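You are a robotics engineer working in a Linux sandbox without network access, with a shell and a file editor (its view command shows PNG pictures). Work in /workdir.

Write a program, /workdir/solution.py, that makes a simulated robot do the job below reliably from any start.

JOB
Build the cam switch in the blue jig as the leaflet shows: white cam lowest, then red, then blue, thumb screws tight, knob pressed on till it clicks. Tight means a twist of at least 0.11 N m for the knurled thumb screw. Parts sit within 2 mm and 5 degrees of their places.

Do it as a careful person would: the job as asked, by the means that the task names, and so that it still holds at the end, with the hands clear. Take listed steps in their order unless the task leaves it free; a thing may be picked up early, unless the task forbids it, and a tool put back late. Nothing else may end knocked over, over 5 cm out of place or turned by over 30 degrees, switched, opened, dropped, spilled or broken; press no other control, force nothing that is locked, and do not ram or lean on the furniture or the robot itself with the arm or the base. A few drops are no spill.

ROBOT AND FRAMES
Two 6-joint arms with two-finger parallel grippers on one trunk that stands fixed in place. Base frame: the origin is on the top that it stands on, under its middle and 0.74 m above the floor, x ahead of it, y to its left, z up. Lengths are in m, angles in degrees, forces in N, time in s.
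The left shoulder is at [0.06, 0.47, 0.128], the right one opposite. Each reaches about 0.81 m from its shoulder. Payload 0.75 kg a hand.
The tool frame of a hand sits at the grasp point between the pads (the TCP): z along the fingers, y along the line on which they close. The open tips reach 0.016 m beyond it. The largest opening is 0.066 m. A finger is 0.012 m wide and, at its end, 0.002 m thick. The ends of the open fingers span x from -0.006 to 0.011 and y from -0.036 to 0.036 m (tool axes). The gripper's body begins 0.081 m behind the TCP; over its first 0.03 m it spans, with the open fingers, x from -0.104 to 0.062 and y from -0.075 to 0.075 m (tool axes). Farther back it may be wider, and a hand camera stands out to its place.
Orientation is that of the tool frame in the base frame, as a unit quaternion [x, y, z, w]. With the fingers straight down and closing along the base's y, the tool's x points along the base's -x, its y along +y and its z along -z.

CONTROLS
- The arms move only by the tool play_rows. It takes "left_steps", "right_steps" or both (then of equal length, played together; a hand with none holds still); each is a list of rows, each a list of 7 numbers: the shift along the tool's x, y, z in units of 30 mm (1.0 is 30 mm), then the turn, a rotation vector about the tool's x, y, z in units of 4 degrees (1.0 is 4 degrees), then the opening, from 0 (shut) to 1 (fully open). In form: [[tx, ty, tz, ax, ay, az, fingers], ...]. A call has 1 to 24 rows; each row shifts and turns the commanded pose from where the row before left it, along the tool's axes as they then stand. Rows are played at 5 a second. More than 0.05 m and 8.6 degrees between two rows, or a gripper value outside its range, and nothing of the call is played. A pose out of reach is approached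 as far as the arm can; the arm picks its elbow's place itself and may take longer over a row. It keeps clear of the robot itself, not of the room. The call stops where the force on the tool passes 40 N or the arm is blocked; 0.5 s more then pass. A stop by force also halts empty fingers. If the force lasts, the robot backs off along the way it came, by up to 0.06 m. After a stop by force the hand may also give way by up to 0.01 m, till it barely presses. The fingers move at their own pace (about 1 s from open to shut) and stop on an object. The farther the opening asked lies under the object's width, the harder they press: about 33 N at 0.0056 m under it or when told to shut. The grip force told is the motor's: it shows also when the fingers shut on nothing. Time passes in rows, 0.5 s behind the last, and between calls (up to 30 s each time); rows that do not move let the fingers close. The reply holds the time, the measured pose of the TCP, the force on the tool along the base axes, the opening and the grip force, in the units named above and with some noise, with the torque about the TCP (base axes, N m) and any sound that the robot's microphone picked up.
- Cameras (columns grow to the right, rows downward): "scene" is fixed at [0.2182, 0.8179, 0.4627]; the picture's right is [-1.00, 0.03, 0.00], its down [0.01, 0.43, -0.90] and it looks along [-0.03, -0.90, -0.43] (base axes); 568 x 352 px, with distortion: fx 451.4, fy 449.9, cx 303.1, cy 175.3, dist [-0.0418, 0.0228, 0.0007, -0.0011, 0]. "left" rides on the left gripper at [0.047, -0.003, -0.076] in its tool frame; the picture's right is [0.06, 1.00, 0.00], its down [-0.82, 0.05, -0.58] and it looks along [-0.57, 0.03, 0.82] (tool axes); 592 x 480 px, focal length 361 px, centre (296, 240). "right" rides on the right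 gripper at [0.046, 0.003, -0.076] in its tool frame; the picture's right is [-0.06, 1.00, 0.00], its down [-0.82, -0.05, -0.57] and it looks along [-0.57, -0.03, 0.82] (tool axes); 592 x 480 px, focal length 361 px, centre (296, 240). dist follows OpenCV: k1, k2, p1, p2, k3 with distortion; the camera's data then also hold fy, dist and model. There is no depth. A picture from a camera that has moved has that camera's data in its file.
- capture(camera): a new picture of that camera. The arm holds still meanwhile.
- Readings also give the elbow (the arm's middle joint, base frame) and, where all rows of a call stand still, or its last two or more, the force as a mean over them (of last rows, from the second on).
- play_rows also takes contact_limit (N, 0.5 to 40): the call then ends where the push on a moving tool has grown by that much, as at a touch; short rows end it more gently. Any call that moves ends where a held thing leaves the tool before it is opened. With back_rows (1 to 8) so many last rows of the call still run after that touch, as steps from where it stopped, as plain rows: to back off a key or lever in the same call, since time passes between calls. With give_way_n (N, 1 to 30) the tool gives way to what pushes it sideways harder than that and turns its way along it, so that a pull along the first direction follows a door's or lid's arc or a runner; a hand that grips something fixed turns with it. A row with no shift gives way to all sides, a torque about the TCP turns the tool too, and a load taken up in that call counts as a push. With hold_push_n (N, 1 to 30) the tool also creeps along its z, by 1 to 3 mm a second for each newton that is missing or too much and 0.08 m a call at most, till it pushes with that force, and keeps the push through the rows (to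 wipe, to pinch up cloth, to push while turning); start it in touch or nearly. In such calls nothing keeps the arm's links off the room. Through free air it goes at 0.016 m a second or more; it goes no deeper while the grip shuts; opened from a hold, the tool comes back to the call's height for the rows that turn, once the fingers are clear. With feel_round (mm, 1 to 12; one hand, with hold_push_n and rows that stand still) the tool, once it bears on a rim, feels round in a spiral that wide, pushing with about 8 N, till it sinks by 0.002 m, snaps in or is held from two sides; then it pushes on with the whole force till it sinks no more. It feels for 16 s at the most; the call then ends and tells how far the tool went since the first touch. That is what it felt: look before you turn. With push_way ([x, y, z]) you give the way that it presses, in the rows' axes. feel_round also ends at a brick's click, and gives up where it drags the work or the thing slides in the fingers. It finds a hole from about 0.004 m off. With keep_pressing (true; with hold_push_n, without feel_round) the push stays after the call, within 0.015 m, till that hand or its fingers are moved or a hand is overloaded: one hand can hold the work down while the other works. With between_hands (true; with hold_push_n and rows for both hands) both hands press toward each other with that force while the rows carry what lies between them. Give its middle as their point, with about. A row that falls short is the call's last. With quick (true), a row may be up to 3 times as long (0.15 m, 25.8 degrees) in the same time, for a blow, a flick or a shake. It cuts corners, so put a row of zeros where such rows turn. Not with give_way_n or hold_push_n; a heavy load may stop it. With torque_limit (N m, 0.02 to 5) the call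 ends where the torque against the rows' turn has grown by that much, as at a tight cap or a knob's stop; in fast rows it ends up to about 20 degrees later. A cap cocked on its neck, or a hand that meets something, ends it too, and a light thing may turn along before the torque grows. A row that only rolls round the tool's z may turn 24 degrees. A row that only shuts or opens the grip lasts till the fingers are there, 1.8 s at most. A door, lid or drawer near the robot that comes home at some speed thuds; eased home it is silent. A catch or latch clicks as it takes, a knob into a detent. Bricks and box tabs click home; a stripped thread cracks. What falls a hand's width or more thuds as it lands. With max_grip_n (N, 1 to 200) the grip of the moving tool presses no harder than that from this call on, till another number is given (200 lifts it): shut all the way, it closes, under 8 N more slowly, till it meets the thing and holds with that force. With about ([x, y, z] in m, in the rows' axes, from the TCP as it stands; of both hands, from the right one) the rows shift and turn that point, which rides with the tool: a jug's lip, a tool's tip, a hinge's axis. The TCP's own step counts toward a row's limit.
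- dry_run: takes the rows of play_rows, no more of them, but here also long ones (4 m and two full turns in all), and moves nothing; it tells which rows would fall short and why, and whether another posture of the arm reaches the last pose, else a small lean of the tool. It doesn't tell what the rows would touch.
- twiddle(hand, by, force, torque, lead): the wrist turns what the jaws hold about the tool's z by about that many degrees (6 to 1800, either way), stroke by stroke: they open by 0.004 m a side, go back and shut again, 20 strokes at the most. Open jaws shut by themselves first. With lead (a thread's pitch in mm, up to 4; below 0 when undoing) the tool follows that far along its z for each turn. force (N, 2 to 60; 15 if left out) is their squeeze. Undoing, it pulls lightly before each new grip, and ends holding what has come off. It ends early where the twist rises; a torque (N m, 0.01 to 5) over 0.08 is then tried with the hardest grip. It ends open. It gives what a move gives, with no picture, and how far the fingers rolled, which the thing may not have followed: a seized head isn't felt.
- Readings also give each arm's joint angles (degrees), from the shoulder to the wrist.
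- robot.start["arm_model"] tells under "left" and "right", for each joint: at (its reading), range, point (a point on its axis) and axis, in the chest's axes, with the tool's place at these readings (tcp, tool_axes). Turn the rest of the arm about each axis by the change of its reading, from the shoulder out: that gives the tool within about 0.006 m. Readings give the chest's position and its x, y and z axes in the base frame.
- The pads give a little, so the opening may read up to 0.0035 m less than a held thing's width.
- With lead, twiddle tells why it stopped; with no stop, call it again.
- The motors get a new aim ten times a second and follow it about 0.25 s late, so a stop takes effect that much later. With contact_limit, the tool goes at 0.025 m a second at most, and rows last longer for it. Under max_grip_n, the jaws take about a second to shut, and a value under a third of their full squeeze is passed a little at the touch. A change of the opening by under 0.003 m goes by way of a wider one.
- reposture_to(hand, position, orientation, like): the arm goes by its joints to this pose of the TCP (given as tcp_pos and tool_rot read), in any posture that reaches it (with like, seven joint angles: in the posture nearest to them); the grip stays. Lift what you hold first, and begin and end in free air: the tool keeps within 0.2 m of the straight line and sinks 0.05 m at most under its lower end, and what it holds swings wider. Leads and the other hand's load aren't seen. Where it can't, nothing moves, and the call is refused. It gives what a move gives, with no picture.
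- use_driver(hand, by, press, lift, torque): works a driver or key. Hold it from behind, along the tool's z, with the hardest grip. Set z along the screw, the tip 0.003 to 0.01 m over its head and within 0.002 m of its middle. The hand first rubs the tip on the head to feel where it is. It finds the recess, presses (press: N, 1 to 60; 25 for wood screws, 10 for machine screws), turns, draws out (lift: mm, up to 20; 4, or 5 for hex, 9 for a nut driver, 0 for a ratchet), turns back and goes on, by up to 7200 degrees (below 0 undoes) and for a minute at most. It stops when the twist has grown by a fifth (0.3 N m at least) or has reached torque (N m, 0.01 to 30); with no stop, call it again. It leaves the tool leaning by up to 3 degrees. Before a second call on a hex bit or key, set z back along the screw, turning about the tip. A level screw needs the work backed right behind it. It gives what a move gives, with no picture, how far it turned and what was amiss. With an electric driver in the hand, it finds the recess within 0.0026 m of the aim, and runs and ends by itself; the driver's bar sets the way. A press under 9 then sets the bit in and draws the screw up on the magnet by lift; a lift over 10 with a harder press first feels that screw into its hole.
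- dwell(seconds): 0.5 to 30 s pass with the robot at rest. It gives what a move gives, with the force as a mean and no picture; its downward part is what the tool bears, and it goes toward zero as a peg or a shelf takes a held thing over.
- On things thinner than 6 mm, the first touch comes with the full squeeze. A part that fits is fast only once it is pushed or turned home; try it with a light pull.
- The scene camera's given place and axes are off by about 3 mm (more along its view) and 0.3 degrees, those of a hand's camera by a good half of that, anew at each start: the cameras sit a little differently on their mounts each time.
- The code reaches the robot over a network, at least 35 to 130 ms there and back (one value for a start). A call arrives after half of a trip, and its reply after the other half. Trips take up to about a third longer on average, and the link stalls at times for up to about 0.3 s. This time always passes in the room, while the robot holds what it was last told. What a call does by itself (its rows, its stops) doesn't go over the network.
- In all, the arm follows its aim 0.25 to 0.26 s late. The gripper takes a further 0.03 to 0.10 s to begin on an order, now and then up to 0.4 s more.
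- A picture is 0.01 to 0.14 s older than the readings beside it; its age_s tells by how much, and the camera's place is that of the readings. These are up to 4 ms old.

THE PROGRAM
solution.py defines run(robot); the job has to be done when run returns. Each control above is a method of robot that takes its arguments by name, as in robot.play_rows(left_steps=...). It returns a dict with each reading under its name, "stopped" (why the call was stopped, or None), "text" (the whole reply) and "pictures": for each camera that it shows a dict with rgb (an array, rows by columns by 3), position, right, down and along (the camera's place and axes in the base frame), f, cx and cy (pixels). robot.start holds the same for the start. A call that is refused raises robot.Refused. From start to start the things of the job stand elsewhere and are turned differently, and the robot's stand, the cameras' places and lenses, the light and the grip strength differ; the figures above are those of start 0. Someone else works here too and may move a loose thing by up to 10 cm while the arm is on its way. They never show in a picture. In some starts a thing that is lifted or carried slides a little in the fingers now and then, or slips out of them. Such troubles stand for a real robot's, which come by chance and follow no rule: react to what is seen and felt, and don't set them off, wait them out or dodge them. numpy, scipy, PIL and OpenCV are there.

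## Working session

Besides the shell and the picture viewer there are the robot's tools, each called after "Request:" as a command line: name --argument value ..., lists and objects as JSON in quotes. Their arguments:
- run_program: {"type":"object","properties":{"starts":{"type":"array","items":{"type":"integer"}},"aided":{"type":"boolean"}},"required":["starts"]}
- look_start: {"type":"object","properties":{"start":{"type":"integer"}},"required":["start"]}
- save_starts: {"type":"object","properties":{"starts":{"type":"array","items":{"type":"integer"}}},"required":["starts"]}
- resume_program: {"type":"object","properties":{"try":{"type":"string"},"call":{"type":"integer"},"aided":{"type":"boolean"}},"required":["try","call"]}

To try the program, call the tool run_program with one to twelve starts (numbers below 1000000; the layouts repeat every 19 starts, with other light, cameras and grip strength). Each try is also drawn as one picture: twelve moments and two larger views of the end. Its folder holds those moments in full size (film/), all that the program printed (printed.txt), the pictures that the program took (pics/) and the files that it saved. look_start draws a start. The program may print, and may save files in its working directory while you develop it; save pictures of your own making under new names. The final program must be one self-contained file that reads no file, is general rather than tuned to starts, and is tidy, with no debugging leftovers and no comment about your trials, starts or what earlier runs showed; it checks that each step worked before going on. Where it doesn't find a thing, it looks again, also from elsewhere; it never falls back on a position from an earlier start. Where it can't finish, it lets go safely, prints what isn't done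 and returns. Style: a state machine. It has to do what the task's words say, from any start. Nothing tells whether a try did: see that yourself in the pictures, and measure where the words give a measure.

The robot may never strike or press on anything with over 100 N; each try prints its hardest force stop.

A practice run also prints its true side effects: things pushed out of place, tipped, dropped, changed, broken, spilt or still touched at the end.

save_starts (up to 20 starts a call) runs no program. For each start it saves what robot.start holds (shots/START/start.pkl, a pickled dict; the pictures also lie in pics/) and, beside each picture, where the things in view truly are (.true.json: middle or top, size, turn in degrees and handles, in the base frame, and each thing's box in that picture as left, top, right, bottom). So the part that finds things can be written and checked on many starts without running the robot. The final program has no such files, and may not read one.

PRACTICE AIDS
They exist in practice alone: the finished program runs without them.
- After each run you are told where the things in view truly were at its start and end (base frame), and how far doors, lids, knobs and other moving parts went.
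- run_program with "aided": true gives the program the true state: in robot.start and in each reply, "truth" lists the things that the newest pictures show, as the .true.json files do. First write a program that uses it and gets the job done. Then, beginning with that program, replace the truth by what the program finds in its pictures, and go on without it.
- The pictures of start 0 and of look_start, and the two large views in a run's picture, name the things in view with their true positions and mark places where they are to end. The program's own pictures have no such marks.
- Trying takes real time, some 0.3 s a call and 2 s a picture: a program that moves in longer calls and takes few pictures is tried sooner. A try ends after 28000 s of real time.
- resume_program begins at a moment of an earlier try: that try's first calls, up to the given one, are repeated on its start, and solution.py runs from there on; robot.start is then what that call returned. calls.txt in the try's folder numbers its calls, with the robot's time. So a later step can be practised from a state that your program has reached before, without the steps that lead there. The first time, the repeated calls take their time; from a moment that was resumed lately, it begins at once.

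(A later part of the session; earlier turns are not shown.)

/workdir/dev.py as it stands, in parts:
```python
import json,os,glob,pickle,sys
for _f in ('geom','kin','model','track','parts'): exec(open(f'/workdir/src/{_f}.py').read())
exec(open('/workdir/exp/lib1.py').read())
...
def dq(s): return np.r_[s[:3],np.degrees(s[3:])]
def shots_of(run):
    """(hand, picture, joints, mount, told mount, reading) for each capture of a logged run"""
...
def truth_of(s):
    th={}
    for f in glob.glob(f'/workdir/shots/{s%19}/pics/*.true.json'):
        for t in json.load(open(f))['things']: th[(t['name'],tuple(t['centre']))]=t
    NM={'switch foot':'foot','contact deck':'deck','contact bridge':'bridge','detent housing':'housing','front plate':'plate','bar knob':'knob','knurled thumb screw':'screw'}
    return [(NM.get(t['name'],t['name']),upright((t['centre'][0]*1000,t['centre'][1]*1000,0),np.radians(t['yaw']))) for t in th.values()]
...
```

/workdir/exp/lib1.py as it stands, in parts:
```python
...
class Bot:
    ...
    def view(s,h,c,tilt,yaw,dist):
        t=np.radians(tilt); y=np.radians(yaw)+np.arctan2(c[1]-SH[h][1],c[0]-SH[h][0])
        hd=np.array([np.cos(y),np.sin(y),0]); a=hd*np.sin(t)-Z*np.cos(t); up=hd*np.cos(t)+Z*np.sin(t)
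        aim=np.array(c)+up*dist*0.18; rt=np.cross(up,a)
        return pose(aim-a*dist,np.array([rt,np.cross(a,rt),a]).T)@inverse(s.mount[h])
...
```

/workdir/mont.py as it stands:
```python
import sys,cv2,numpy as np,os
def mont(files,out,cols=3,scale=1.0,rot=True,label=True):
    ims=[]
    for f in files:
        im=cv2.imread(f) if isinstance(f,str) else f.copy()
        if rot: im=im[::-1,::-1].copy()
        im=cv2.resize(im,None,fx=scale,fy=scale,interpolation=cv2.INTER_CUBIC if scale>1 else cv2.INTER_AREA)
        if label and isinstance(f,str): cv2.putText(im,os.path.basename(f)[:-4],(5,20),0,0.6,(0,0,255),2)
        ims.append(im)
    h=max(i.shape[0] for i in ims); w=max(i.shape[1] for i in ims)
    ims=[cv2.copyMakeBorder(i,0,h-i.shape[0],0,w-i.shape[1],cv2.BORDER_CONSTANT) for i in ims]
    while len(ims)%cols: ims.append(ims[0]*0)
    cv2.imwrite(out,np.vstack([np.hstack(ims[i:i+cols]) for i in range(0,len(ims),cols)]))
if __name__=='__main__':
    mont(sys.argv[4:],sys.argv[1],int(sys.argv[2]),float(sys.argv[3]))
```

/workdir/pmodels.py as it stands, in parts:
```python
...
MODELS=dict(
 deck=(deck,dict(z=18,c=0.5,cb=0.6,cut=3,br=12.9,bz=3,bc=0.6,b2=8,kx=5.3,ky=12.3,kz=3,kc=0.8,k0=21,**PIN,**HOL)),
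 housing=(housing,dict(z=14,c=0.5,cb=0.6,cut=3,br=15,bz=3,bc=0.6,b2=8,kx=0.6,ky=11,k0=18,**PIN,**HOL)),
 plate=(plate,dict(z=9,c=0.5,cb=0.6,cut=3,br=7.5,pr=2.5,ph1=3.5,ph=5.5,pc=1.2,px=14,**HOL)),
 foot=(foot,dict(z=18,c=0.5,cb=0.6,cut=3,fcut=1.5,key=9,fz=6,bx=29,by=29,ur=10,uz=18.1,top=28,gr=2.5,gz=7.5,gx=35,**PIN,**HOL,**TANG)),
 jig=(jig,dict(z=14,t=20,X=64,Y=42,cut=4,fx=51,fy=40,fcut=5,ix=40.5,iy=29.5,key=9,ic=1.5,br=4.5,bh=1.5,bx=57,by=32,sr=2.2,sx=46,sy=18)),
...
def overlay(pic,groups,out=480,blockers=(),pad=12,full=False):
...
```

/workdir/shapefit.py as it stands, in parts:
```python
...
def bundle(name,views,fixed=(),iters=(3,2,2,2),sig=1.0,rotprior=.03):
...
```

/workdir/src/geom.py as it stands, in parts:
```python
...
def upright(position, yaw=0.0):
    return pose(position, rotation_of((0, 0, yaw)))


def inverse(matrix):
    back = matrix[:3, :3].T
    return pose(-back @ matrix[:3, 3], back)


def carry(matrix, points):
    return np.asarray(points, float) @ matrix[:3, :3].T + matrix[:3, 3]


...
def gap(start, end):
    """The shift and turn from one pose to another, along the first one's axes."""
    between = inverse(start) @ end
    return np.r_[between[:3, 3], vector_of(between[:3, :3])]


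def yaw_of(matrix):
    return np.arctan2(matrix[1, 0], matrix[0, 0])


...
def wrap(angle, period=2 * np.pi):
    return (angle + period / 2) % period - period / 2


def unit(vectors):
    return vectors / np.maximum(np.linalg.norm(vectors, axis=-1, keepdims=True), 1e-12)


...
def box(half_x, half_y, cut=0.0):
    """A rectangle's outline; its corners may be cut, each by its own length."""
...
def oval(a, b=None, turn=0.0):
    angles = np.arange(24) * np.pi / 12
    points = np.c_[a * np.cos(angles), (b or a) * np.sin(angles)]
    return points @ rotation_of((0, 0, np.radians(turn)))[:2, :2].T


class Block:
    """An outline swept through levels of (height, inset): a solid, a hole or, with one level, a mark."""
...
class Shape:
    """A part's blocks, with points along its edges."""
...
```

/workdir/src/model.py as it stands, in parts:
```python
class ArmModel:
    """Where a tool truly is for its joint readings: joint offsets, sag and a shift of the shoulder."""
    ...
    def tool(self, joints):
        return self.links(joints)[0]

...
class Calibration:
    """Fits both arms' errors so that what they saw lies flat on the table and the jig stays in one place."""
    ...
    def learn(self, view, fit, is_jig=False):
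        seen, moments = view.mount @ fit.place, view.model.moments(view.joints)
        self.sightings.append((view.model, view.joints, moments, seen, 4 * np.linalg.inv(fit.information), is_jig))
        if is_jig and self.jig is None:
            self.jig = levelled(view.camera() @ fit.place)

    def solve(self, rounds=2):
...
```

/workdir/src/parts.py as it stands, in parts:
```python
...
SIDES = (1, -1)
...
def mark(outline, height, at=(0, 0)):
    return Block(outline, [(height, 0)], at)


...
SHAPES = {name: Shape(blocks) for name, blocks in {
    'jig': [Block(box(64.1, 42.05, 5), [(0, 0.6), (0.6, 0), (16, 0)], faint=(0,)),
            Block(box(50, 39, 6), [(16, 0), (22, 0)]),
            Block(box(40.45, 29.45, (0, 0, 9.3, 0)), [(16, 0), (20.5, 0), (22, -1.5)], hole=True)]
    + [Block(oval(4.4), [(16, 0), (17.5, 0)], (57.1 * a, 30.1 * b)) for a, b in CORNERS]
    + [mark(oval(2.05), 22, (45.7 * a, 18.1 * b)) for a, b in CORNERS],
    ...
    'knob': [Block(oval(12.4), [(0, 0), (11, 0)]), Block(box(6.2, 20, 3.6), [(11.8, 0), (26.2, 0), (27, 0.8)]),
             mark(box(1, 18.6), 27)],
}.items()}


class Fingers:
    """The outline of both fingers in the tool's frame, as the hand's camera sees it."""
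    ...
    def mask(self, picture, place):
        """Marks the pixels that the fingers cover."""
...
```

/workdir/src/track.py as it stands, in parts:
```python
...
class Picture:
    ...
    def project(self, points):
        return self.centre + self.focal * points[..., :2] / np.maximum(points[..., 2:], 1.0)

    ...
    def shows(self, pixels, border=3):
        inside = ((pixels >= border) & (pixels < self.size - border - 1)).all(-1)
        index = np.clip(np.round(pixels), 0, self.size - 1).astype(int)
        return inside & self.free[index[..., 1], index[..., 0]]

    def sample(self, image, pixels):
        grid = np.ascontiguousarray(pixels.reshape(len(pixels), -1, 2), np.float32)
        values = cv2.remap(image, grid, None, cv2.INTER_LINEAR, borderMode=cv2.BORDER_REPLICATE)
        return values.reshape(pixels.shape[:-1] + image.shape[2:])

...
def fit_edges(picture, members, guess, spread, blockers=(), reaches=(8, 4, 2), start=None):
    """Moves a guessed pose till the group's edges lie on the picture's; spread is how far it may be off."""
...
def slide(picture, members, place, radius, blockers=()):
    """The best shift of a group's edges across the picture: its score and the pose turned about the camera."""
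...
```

View /workdir/v/a.png

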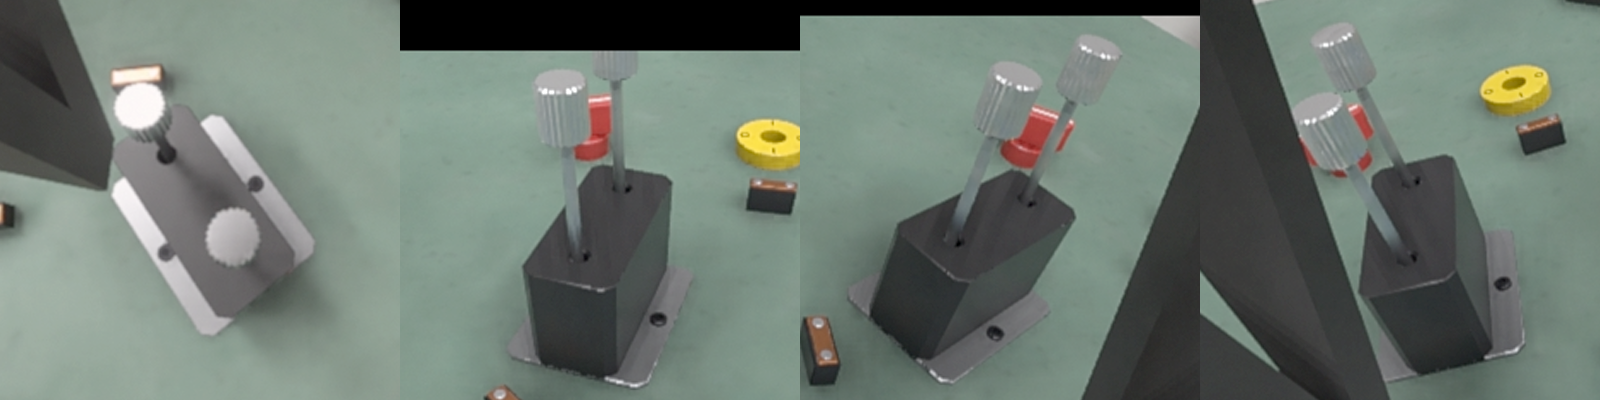

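```bash
cd /workdir; cat > _a.py <<'E'
from dev import *
import shapefit as sf
MOD=pickle.load(open('/tmp/mod.pkl','rb')); s=3
ms={'left':ArmModel(1),'right':ArmModel(-1)}; ms['left'].errors,ms['right'].errors,_=MOD[s]
def holder(P): return [Block(box(P['ax'],P['ay'],P['ac']),[(0,0),(P['az'],0)],faint=(0,)),Block(box(P['bx'],P['by'],P['bc']),[(P['az'],0),(P['z'],0)])]+[Block(oval(P['hr']),[(P['z'],0)],(s*P['hx'],0)) for s in (1,-1)]+[Block(oval(P['mr']),[(P['az']+.5,0)],(0,s*P['my'])) for s in (1,-1)]+[b for k in 'ab' for b in (Block(oval(P['sr']),[(P['z']+25,0),(P['hz'],0)],(P[k+'_x'],P[k+'_y']),faint=(0,1)),Block(oval(P['r']),[(P['hz'],0),(P['top'],0)],(P[k+'_x'],P[k+'_y'])))]
P=dict(ax=41,ay=31,ac=3,az=2,bx=41,by=18,bc=4,z=44,hr=3.7,hx=25,mr=3.7,my=25,sr=2,hz=85,r=7.8,top=105,a_x=24,a_y=0,b_x=-24,b_y=0)
sf.MODELS['holder']=(holder,P)
W=upright((251,-145,0),np.radians(-90)); views=[]; Cs=[]
sh=Shape(holder(P))
for h,pic,q,M,MT,r,cmd in shots_of(f'runs/009_start{s}'):
    C=ms[h].tool(q)@M; p=carry(inverse(C),W[:3,3]+(0,0,55)); px=pic.project(p)
    if p[2]<330 and pic.shows(px+np.array([(0,0),(20,0),(-20,0),(0,40),(0,-40)])).all():
        g=inverse(C)@W; _,g=slide(pic,[(sh,I)],g,14); f=fit_edges(pic,[(sh,I)],g,np.array([3,3,2,.01,.01,.05]),reaches=(8,4,2)); views.append([pic,f.place,'',f.score]); Cs.append(C)
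print([round(v[3],2) for v in views])
for k in range(2): sf.bundle('holder',views,('az','ac','bc','top'),iters=(6,4,3,2,2),sig=2,rotprior=.005)
for v,C in zip(views,Cs): print(dq(gap(W,C@v[1])))
sh=Shape(holder(P)); mont([overlay(v[0],[([(sh,I)],v[1])]) for v in views[:8]],'v/a.png',4,rot=False)
E
python _a.py
```

```text
[0.57, 0.7, 0.66, 0.6, 0.58, 0.59, 0.63]
holder ax=40.63(0.06) ay=31.23(0.03) bx=40.42(0.06) by=18.05(0.02) z=45.45(0.03) hr=3.50(0.04) hx=24.18(0.07) mr=3.87(0.05) my=24.65(0.07) sr=2.28(0.03) hz=89.69(0.05) r=7.86(0.02) a_x=24.23(0.10) a_y=1.89(0.05) b_x=-24.64(0.08) b_y=1.57(0.05) rms 0.38
holder ax=40.58(0.06) ay=31.22(0.03) bx=40.45(0.06) by=18.04(0.02) z=45.58(0.03) hr=3.50(0.04) hx=24.19(0.07) mr=3.79(0.05) my=24.75(0.07) sr=2.30(0.03) hz=89.67(0.05) r=7.83(0.02) a_x=24.27(0.10) a_y=2.21(0.05) b_x=-24.66(0.08) b_y=1.92(0.05) rms 0.36
[-0.93 -0.71 -1.44 -0.25 -0.31  0.07]
[-2.51  0.99 -0.63  0.11 -0.08 -0.08]
[ 2.4   0.22 -1.58 -0.18 -0.16  0.08]
[ 2.47  0.36 -0.7   0.   -0.13 -0.02]
[ 2.28  0.55 -0.86 -0.03 -0.21 -0.01]
[ 1.68  0.45 -0.6  -0.   -0.12  0.07]
[ 1.81  0.3  -0.95 -0.14 -0.13  0.12]
```

View /workdir/v/a.png

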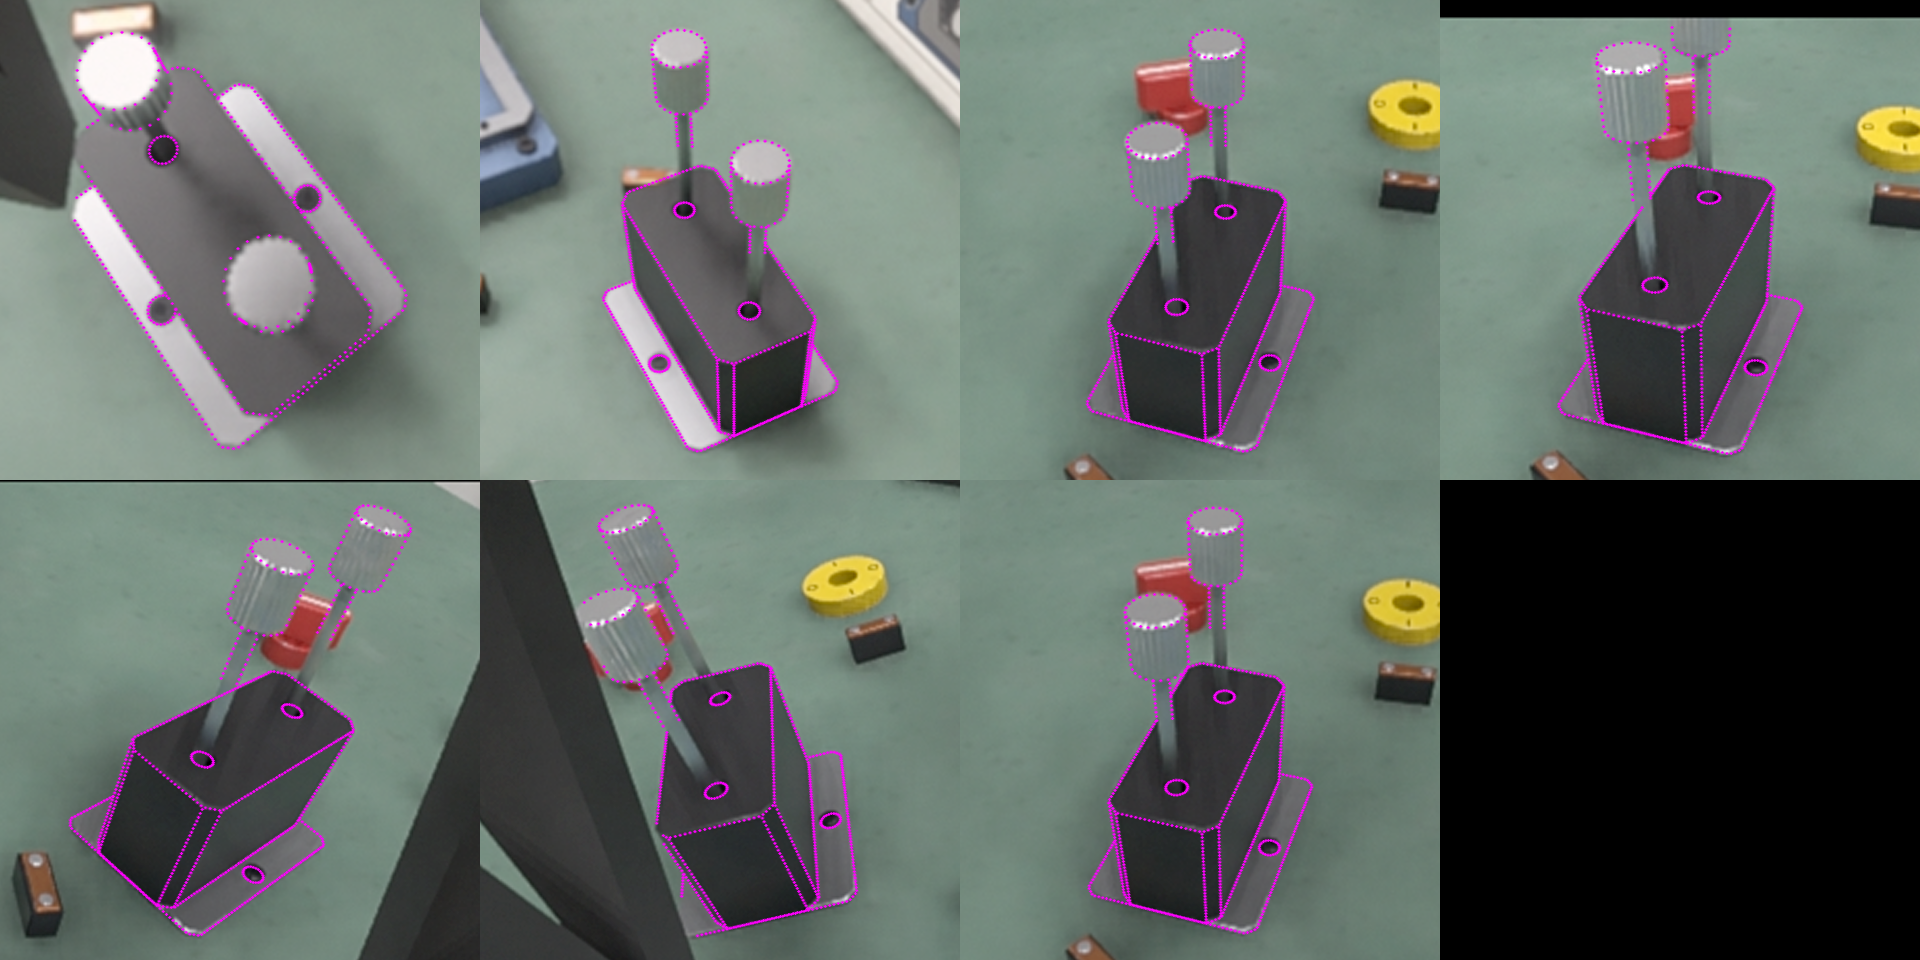

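```bash
cd /workdir; python - <<'E'
s=open('src/parts.py').read()
s=s.replace('''             mark(box(1, 18.6), 27)],
''','''             mark(box(1, 18.6), 27)],
    'holder': [Block(box(40.2, 31, 3), [(0, 0), (2, 0)], faint=(0,)), Block(box(40.1, 17.9, 4), [(2, 0), (45, 0)])]
    + [mark(oval(3.5), 45, (24 * s, 0)) for s in SIDES] + [mark(oval(3.75), 2.5, (0, 24.5 * s)) for s in SIDES],
    'screw': [Block(oval(2.3), [(0, 0), (86, 0)]), Block(oval(7.8), [(86, 0), (102, 0)])],
''')
open('src/parts.py','w').write(s)
s=open('dev.py').read()
s=s.replace("'track','parts')","'track','parts','find')")
open('dev.py','w').write(s)
E
cat > src/find.py <<'E'

# ---------------------------------------------------------------- finding things on the table

Kind = namedtuple('Kind', 'count colour radius height period')
KINDS = {
    'jig': Kind(1, 'blue', 45, 16, 360),
    'holder': Kind(1, 'dark', 32, 25, 180),
    'deck': Kind(3, 'grey', 32, 14, 180),
    'plate': Kind(1, 'grey', 32, 8, 180),
    'foot': Kind(1, 'dark', 34, 14, 360),
    'housing': Kind(1, 'dark', 32, 12, 180),
    'dial ring': Kind(1, 'yellow', 21, 7, 180),
    'knob': Kind(1, 'red', 17, 16, 180),
    'star wheel': Kind(1, 'brass', 14, 8, 180),
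    'red cam': Kind(1, 'red', 13, 11, 180),
    'blue cam': Kind(1, 'blue', 13, 11, 180),
    'white cam': Kind(1, 'pale', 13, 11, 180),
    'bridge': Kind(6, 'coppered', 11, 9, 180),
}
LARGE = [name for name, kind in KINDS.items() if kind.radius > 30]
LOOSE = np.array([9, 9, 9, 0.06, 0.06, 0.1])
LYING = np.array([6, 6, 2, 0.012, 0.012, 0.15])


class View(Picture):
    """A hand camera's picture, with the arm's state when it was taken."""

    def __init__(self, data, model, joints, mount, opening):
        super().__init__(data)
        self.model, self.joints, self.mount = model, joints, mount
        Fingers(opening).mask(self, inverse(mount))
        self.colours = self.sort_colours()

    def camera(self):
        return self.model.tool(self.joints) @ self.mount

    def place(self, in_world):
        return inverse(self.camera()) @ in_world

    def sort_colours(self):
        """Masks of the parts' colours, measured against the table's green."""
        level = np.log(cv2.GaussianBlur(self.tone, (0, 0), 0.8) + 5)
        tint = np.dstack([level[..., 0] - level[..., 1], level[..., 2] - level[..., 1], level[..., 1]])
        green = self.free & (np.hypot(tint[..., 0] + 0.18, tint[..., 1] + 0.12) < 0.11)
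        table = np.median(tint[green], 0) if green.sum() > 3000 else (-0.17, -0.12, 4.9)
        red, blue, light = np.moveaxis(tint - table, 2, 0)
        solid = np.hypot(red, blue) > 0.1
        neutral = solid & (np.hypot(red - 0.17, blue - 0.13) < 0.14)
        colours = {'table': ~solid, 'red': (red > 0.6) & (blue > -0.15), 'blue': (blue > 0.27) & (red < 0.1),
                   'yellow': (blue < -0.5) & (red < 0.5), 'brass': (blue < -0.15) & (red < 0.45),
                   'grey': neutral & (light > -0.3), 'pale': neutral & (light > -0.9), 'dark': neutral & (light < -0.1),
                   'copper': (red > 0.3) & (blue < 0.05)}
        colours['coppered'] = solid & ~colours['blue'] & (red < 0.95) & (colours['copper'] | (np.abs(light) > 0.3))
        return colours

    def silhouette(self, shape, place, grown=0):
        covered = np.zeros(self.free.shape, np.uint8)
        points = carry(place, shape.points)
        if points[:, 2].min() > 5:
            hull = cv2.convexHull(np.round(self.project(points)).astype(np.int32))
            cv2.fillConvexPoly(covered, hull, 1)
            if grown:
                cv2.polylines(covered, [hull], True, 1, 2 * grown)
        return covered > 0


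def seeds_of(view, kind, taken):
    """Places on the table where a patch of a part's colour and size stands out."""
    camera, cell = view.camera(), 2.0
    corner = camera[:2, 3] + 110 * unit(camera[:2, 2]) - 300
    grid = np.stack(np.meshgrid(np.arange(300), np.arange(300)), -1) * cell + corner
    seen = carry(inverse(camera), np.dstack([grid, np.full((300, 300), kind.height)]))
    pixels = view.project(seen)
    valid = (view.shows(pixels) & (seen[..., 2] > 20)).astype(np.float32)
    patch = view.sample((view.colours[kind.colour] & ~taken).astype(np.float32), pixels) * valid
    inner, outer = (cv2.GaussianBlur(patch, (0, 0), k * kind.radius / cell) for k in (0.55, 1.1))
    contrast = (inner - outer) * (seen[..., 2] < 420)
    peaks = (contrast > 0.11) & (contrast == cv2.dilate(contrast, np.ones((kind.radius,) * 2)))
    return grid[peaks][np.argsort(-contrast[peaks])]


def best_fit(view, name, guesses, radius, spread, blockers=()):
    """Fits a part from the most promising of some guessed poses."""
    members = [(SHAPES[name], np.eye(4))]
    depth = max(guesses[0][2, 3], 50)
    tries = sorted((slide(view, members, guess, int(radius * view.focal / depth) + 2, blockers) + (guess,)
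                    for guess in guesses), key=lambda tried: -tried[0])
    fits = [fit_edges(view, members, guess, spread, blockers, (6, 3, 2), start) for _, start, guess in tries[:3]]
    return max(fits, key=lambda fit: fit.score)


def merit(view, name, fit, taken):
    """How surely a fit is that part: by its edges, its colour, the table round it and how much of it shows."""
    shape, kind = SHAPES[name], KINDS[name]
    facing = shape.facing(inverse(fit.place)[:3, 3])
    body = view.silhouette(shape, fit.place)
    inside = body & view.free
    around = view.silhouette(shape, fit.place, 7) & ~view.silhouette(shape, fit.place, 2) & view.free & ~taken
    if fit.count < 0.7 * shape.weights[facing].sum() or inside.sum() < 60 or around.sum() < 30:
        return 0.0
    colour = (view.colours[kind.colour] & ~taken)[inside].mean()
    if colour < 0.25 or view.colours['table'][inside].mean() > 0.35 or view.colours['table'][around].mean() < 0.4:
        return 0.0
    return fit.score if fit.score > 0.6 else 0.0


def search(view, names, spread, taken, blockers=()):
    """Every part of these names in a view, as (name, fit); marks the pixels that they take."""
    found = []
    for name in names:
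        kind = KINDS[name]
        for seed in seeds_of(view, kind, taken)[:kind.count + 2]:
            turns = np.radians(np.arange(0, kind.period, 10 if kind.radius > 20 else 15))
            fit = best_fit(view, name, [view.place(upright((*seed, 0), turn)) for turn in turns],
                           0.4 * kind.radius, spread, blockers)
            found.append((merit(view, name, fit, taken), name, fit))
    kept = []
    for score, name, fit in sorted(found, key=lambda entry: -entry[0]):
        body = view.silhouette(SHAPES[name], fit.place)
        if score and taken[body].mean() < 0.4:
            taken |= body
            kept.append((name, fit))
    return kept
E
sed -i '1i from collections import namedtuple\n' src/geom.py
cat >> dev.py <<'E'
def views_of(run,ms):
    out=[]; L=pickle.load(open(run+'/log.pkl','rb')); caps=[rep['pictures'][k['camera']] for name,k,rep,cmd in L[1:] if name=='capture']
    for d,(h,pic,q,M,MT,r,cmd) in zip(caps,shots_of(run)): v=View(d,ms[h],q,M,r[h+'_gripper_width']*1000); v.hand=h; out.append(v)
    return out
E
cat > _a.py <<'E'
from dev import *
import time
for s in map(int,sys.argv[1:]):
    ms={'left':ArmModel(1),'right':ArmModel(-1)}; c=Calibration(list(ms.values())); V=views_of(f'runs/009_start{s}',ms)[:10]; t=time.time()
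    F=[];TK=[]
    for v in V:
        tk=np.zeros(v.free.shape,bool); f=search(v,LARGE,LOOSE,tk); F.append(f); TK.append(tk)
        for n,ft in f: c.learn(v,ft,n=='jig')
        c.solve()
    t1=time.time()
    for v,f,tk in zip(V,F,TK): f+=search(v,[n for n in KINDS if n not in LARGE],LYING,tk,[(SHAPES[n],ft.place) for n,ft in f])
    G=[]
    for v,f in zip(V,F):
        for n,ft in f:
            W=v.camera()@ft.place
            for g in G:
                if np.linalg.norm(g[0][1][:2,3]-W[:2,3])<13: g.append((n,W,ft.score)); break
            else: G.append([(n,W,ft.score)])
    print('START',s,round(t1-t),round(time.time()-t1))
    T=truth_of(s)
    for n in KINDS:
        gs=[g for g in G if max(g,key=lambda e:e[2])[0]==n]
        bad=len(gs)!=KINDS[n].count; txt=''
        for g in gs:
            b=max(g,key=lambda e:e[2]); ys=[np.degrees(wrap(yaw_of(e[1])-yaw_of(b[1]),np.radians(KINDS[n].period))) for e in g]
            tt=[P for m,P in T if m==n and np.linalg.norm(P[:2,3]-b[1][:2,3])<15]; dy=np.degrees(wrap(yaw_of(tt[0])-yaw_of(b[1]),np.radians(KINDS[n].period))) if tt else 0
            bad|=any(e[0]!=n for e in g) or max(np.abs(ys))>8 or abs(dy)>8
            txt+=f" | {b[1][:2,3].round()} dy{dy:.0f} "+' '.join(f"{'' if e[0]==n else e[0]}{e[2]:.2f}({y:.0f})" for e,y in zip(g,ys))
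        if bad: print('  ',n,txt)
    ims=[]
    for v,f in zip(V,F):
        im=overlay(v,[([(SHAPES[n],I)],ft.place) for n,ft in f] or [([(SHAPES['bridge'],I)],I)],full=True,out=592)[56:-56]
        for n,ft in f: p=v.size-v.project(ft.place[:3,3]); cv2.putText(im,f'{n} {ft.score:.2f}',(int(p[0])-20,int(p[1])+25),0,.5,(255,255,255),1)
        ims.append(im)
    mont(ims[::2]+ims[1::2],f'v/f{s}.png',5,.66,rot=False)
E
export OMP_NUM_THREADS=1 OPENBLAS_NUM_THREADS=1; (python _a.py 0 1 2 > /tmp/a1.txt 2>&1 &  python _a.py 3 4 5 > /tmp/a2.txt 2>&1; wait); cat /tmp/a1.txt /tmp/a2.txt
```

```text
START 0 41 19
   foot  | [182. -91.] dy-0 plate0.71(-0) 0.78(-0) 0.81(0) 0.82(0)
   bridge  | [189. 170.] dy-1 0.89(0) 0.86(-1) 0.70(1) | [201. 113.] dy-0 0.77(-2) 0.81(0) 0.70(-1) | [265.  67.] dy2 0.68(3) 0.79(0) | [157. 244.] dy0 0.81(1) 0.82(0) 0.72(-1) | [144. 163.] dy-1 0.78(0) 0.66(-0) | [206. -23.] dy2 0.72(0) 0.81(0) 0.77(3) | [197. -50.] dy0 0.61(0)
START 1 36 18
   deck  | [ -28. -192.] dy0 0.67(-0) 0.68(0)
   plate  | [ 241. -134.] dy0 0.69(-2) 0.70(0) deck0.70(-2) | [  38. -282.] dy-0 0.84(0) 0.75(0) | [ 171. -290.] dy0 deck0.73(-0) 0.73(0)
   housing  | [ 285. -230.] dy0 plate0.66(90) 0.79(0)
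START 2 40 19
   deck  | [ 149. -142.] dy-0 0.67(0) plate0.73(0) 0.69(0) 0.73(0) | [  59. -143.] dy1 0.82(0) 0.71(0) | [ 145. -281.] dy-0 0.73(-0) 0.75(0)
   housing  | [ 301. -264.] dy-0 0.71(-0) plate0.67(-0) 0.79(0)
START 3 52 22
   bridge  | [ 197. -254.] dy0 0.69(-0) 0.75(0) 0.68(-1) | [169. -85.] dy2 0.73(1) 0.78(0) 0.69(2) 0.68(4) | [ 134. -169.] dy0 0.83(0) 0.75(-1) | [  84. -119.] dy0 0.66(-1) 0.66(0) | [ 65. -72.] dy0 0.62(1) 0.70(0)
START 4 38 19
   deck  | [ 222. -173.] dy-1 plate0.73(0) 0.78(0)
   housing  | [ 235. -303.] dy-1 0.66(-0) 0.73(0) | [  10. -144.] dy0 0.62(0)
START 5 53 21
```

```bash
cd /workdir; export OMP_NUM_THREADS=1 OPENBLAS_NUM_THREADS=1; python -m cProfile -s tottime _a.py 1 2>&1 | head -32
```

```text
START 1 39 20
   deck  | [ -28. -192.] dy0 0.67(-0) 0.68(0)
   plate  | [ 241. -134.] dy0 0.69(-2) 0.70(0) deck0.70(-2) | [  38. -282.] dy-0 0.84(0) 0.75(0) | [ 171. -290.] dy0 deck0.73(-0) 0.73(0)
   housing  | [ 285. -230.] dy0 plate0.66(90) 0.79(0)
         8781724 function calls (8753321 primitive calls) in 61.369 seconds

   Ordered by: internal time

   ncalls  tottime  percall  cumtime  percall filename:lineno(function)
   377760    8.784    0.000    8.784    0.000 {method 'reduce' of 'numpy.ufunc' objects}
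     4562    7.387    0.002    7.478    0.002 _arraypad_impl.py:85(_pad_simple)
    94554    7.056    0.000   11.542    0.000 <string>:129(passage)
     4562    5.931    0.001   32.509    0.007 <string>:135(slide)
    79887    3.235    0.000    3.235    0.000 {Rodrigues}
    11933    2.580    0.000   14.300    0.001 <string>:158(hides)
     2510    2.036    0.001    5.983    0.002 <string>:35(crossings)
     4562    1.623    0.000    2.131    0.000 <string>:121(slopes_of)
    13686    1.237    0.000    1.257    0.000 _arraypad_impl.py:128(_set_pad_area)
      836    1.152    0.001   19.649    0.024 <string>:94(fit_edges)
    49865    1.111    0.000    1.442    0.000 _index_tricks_impl.py:344(__getitem__)
    58571    1.096    0.000    1.123    0.000 <string>:35(carry)
    34410    0.932    0.000    0.932    0.000 <string>:18(project)
     2640    0.755    0.000    0.755    0.000 {remap}
     9671    0.678    0.000    3.048    0.000 <string>:15(links)
      424    0.659    0.002    0.659    0.002 {GaussianBlur}
    12718    0.651    0.000    2.091    0.000 <string>:22(vector_of)
     6285    0.635    0.000   17.641    0.003 <string>:52(visible_edges)
       22    0.596    0.027    0.722    0.033 <string>:40(sort_colours)
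    22119    0.584    0.000    1.896    0.000 numeric.py:1556(cross)
   133125    0.459    0.000    0.678    0.000 numeric.py:1420(normalize_axis_tuple)
    12764    0.446    0.000    0.885    0.000 numeric.py:2373(isclose)
     6557    0.417    0.000   13.344    0.002 <string>:173(facing)
```

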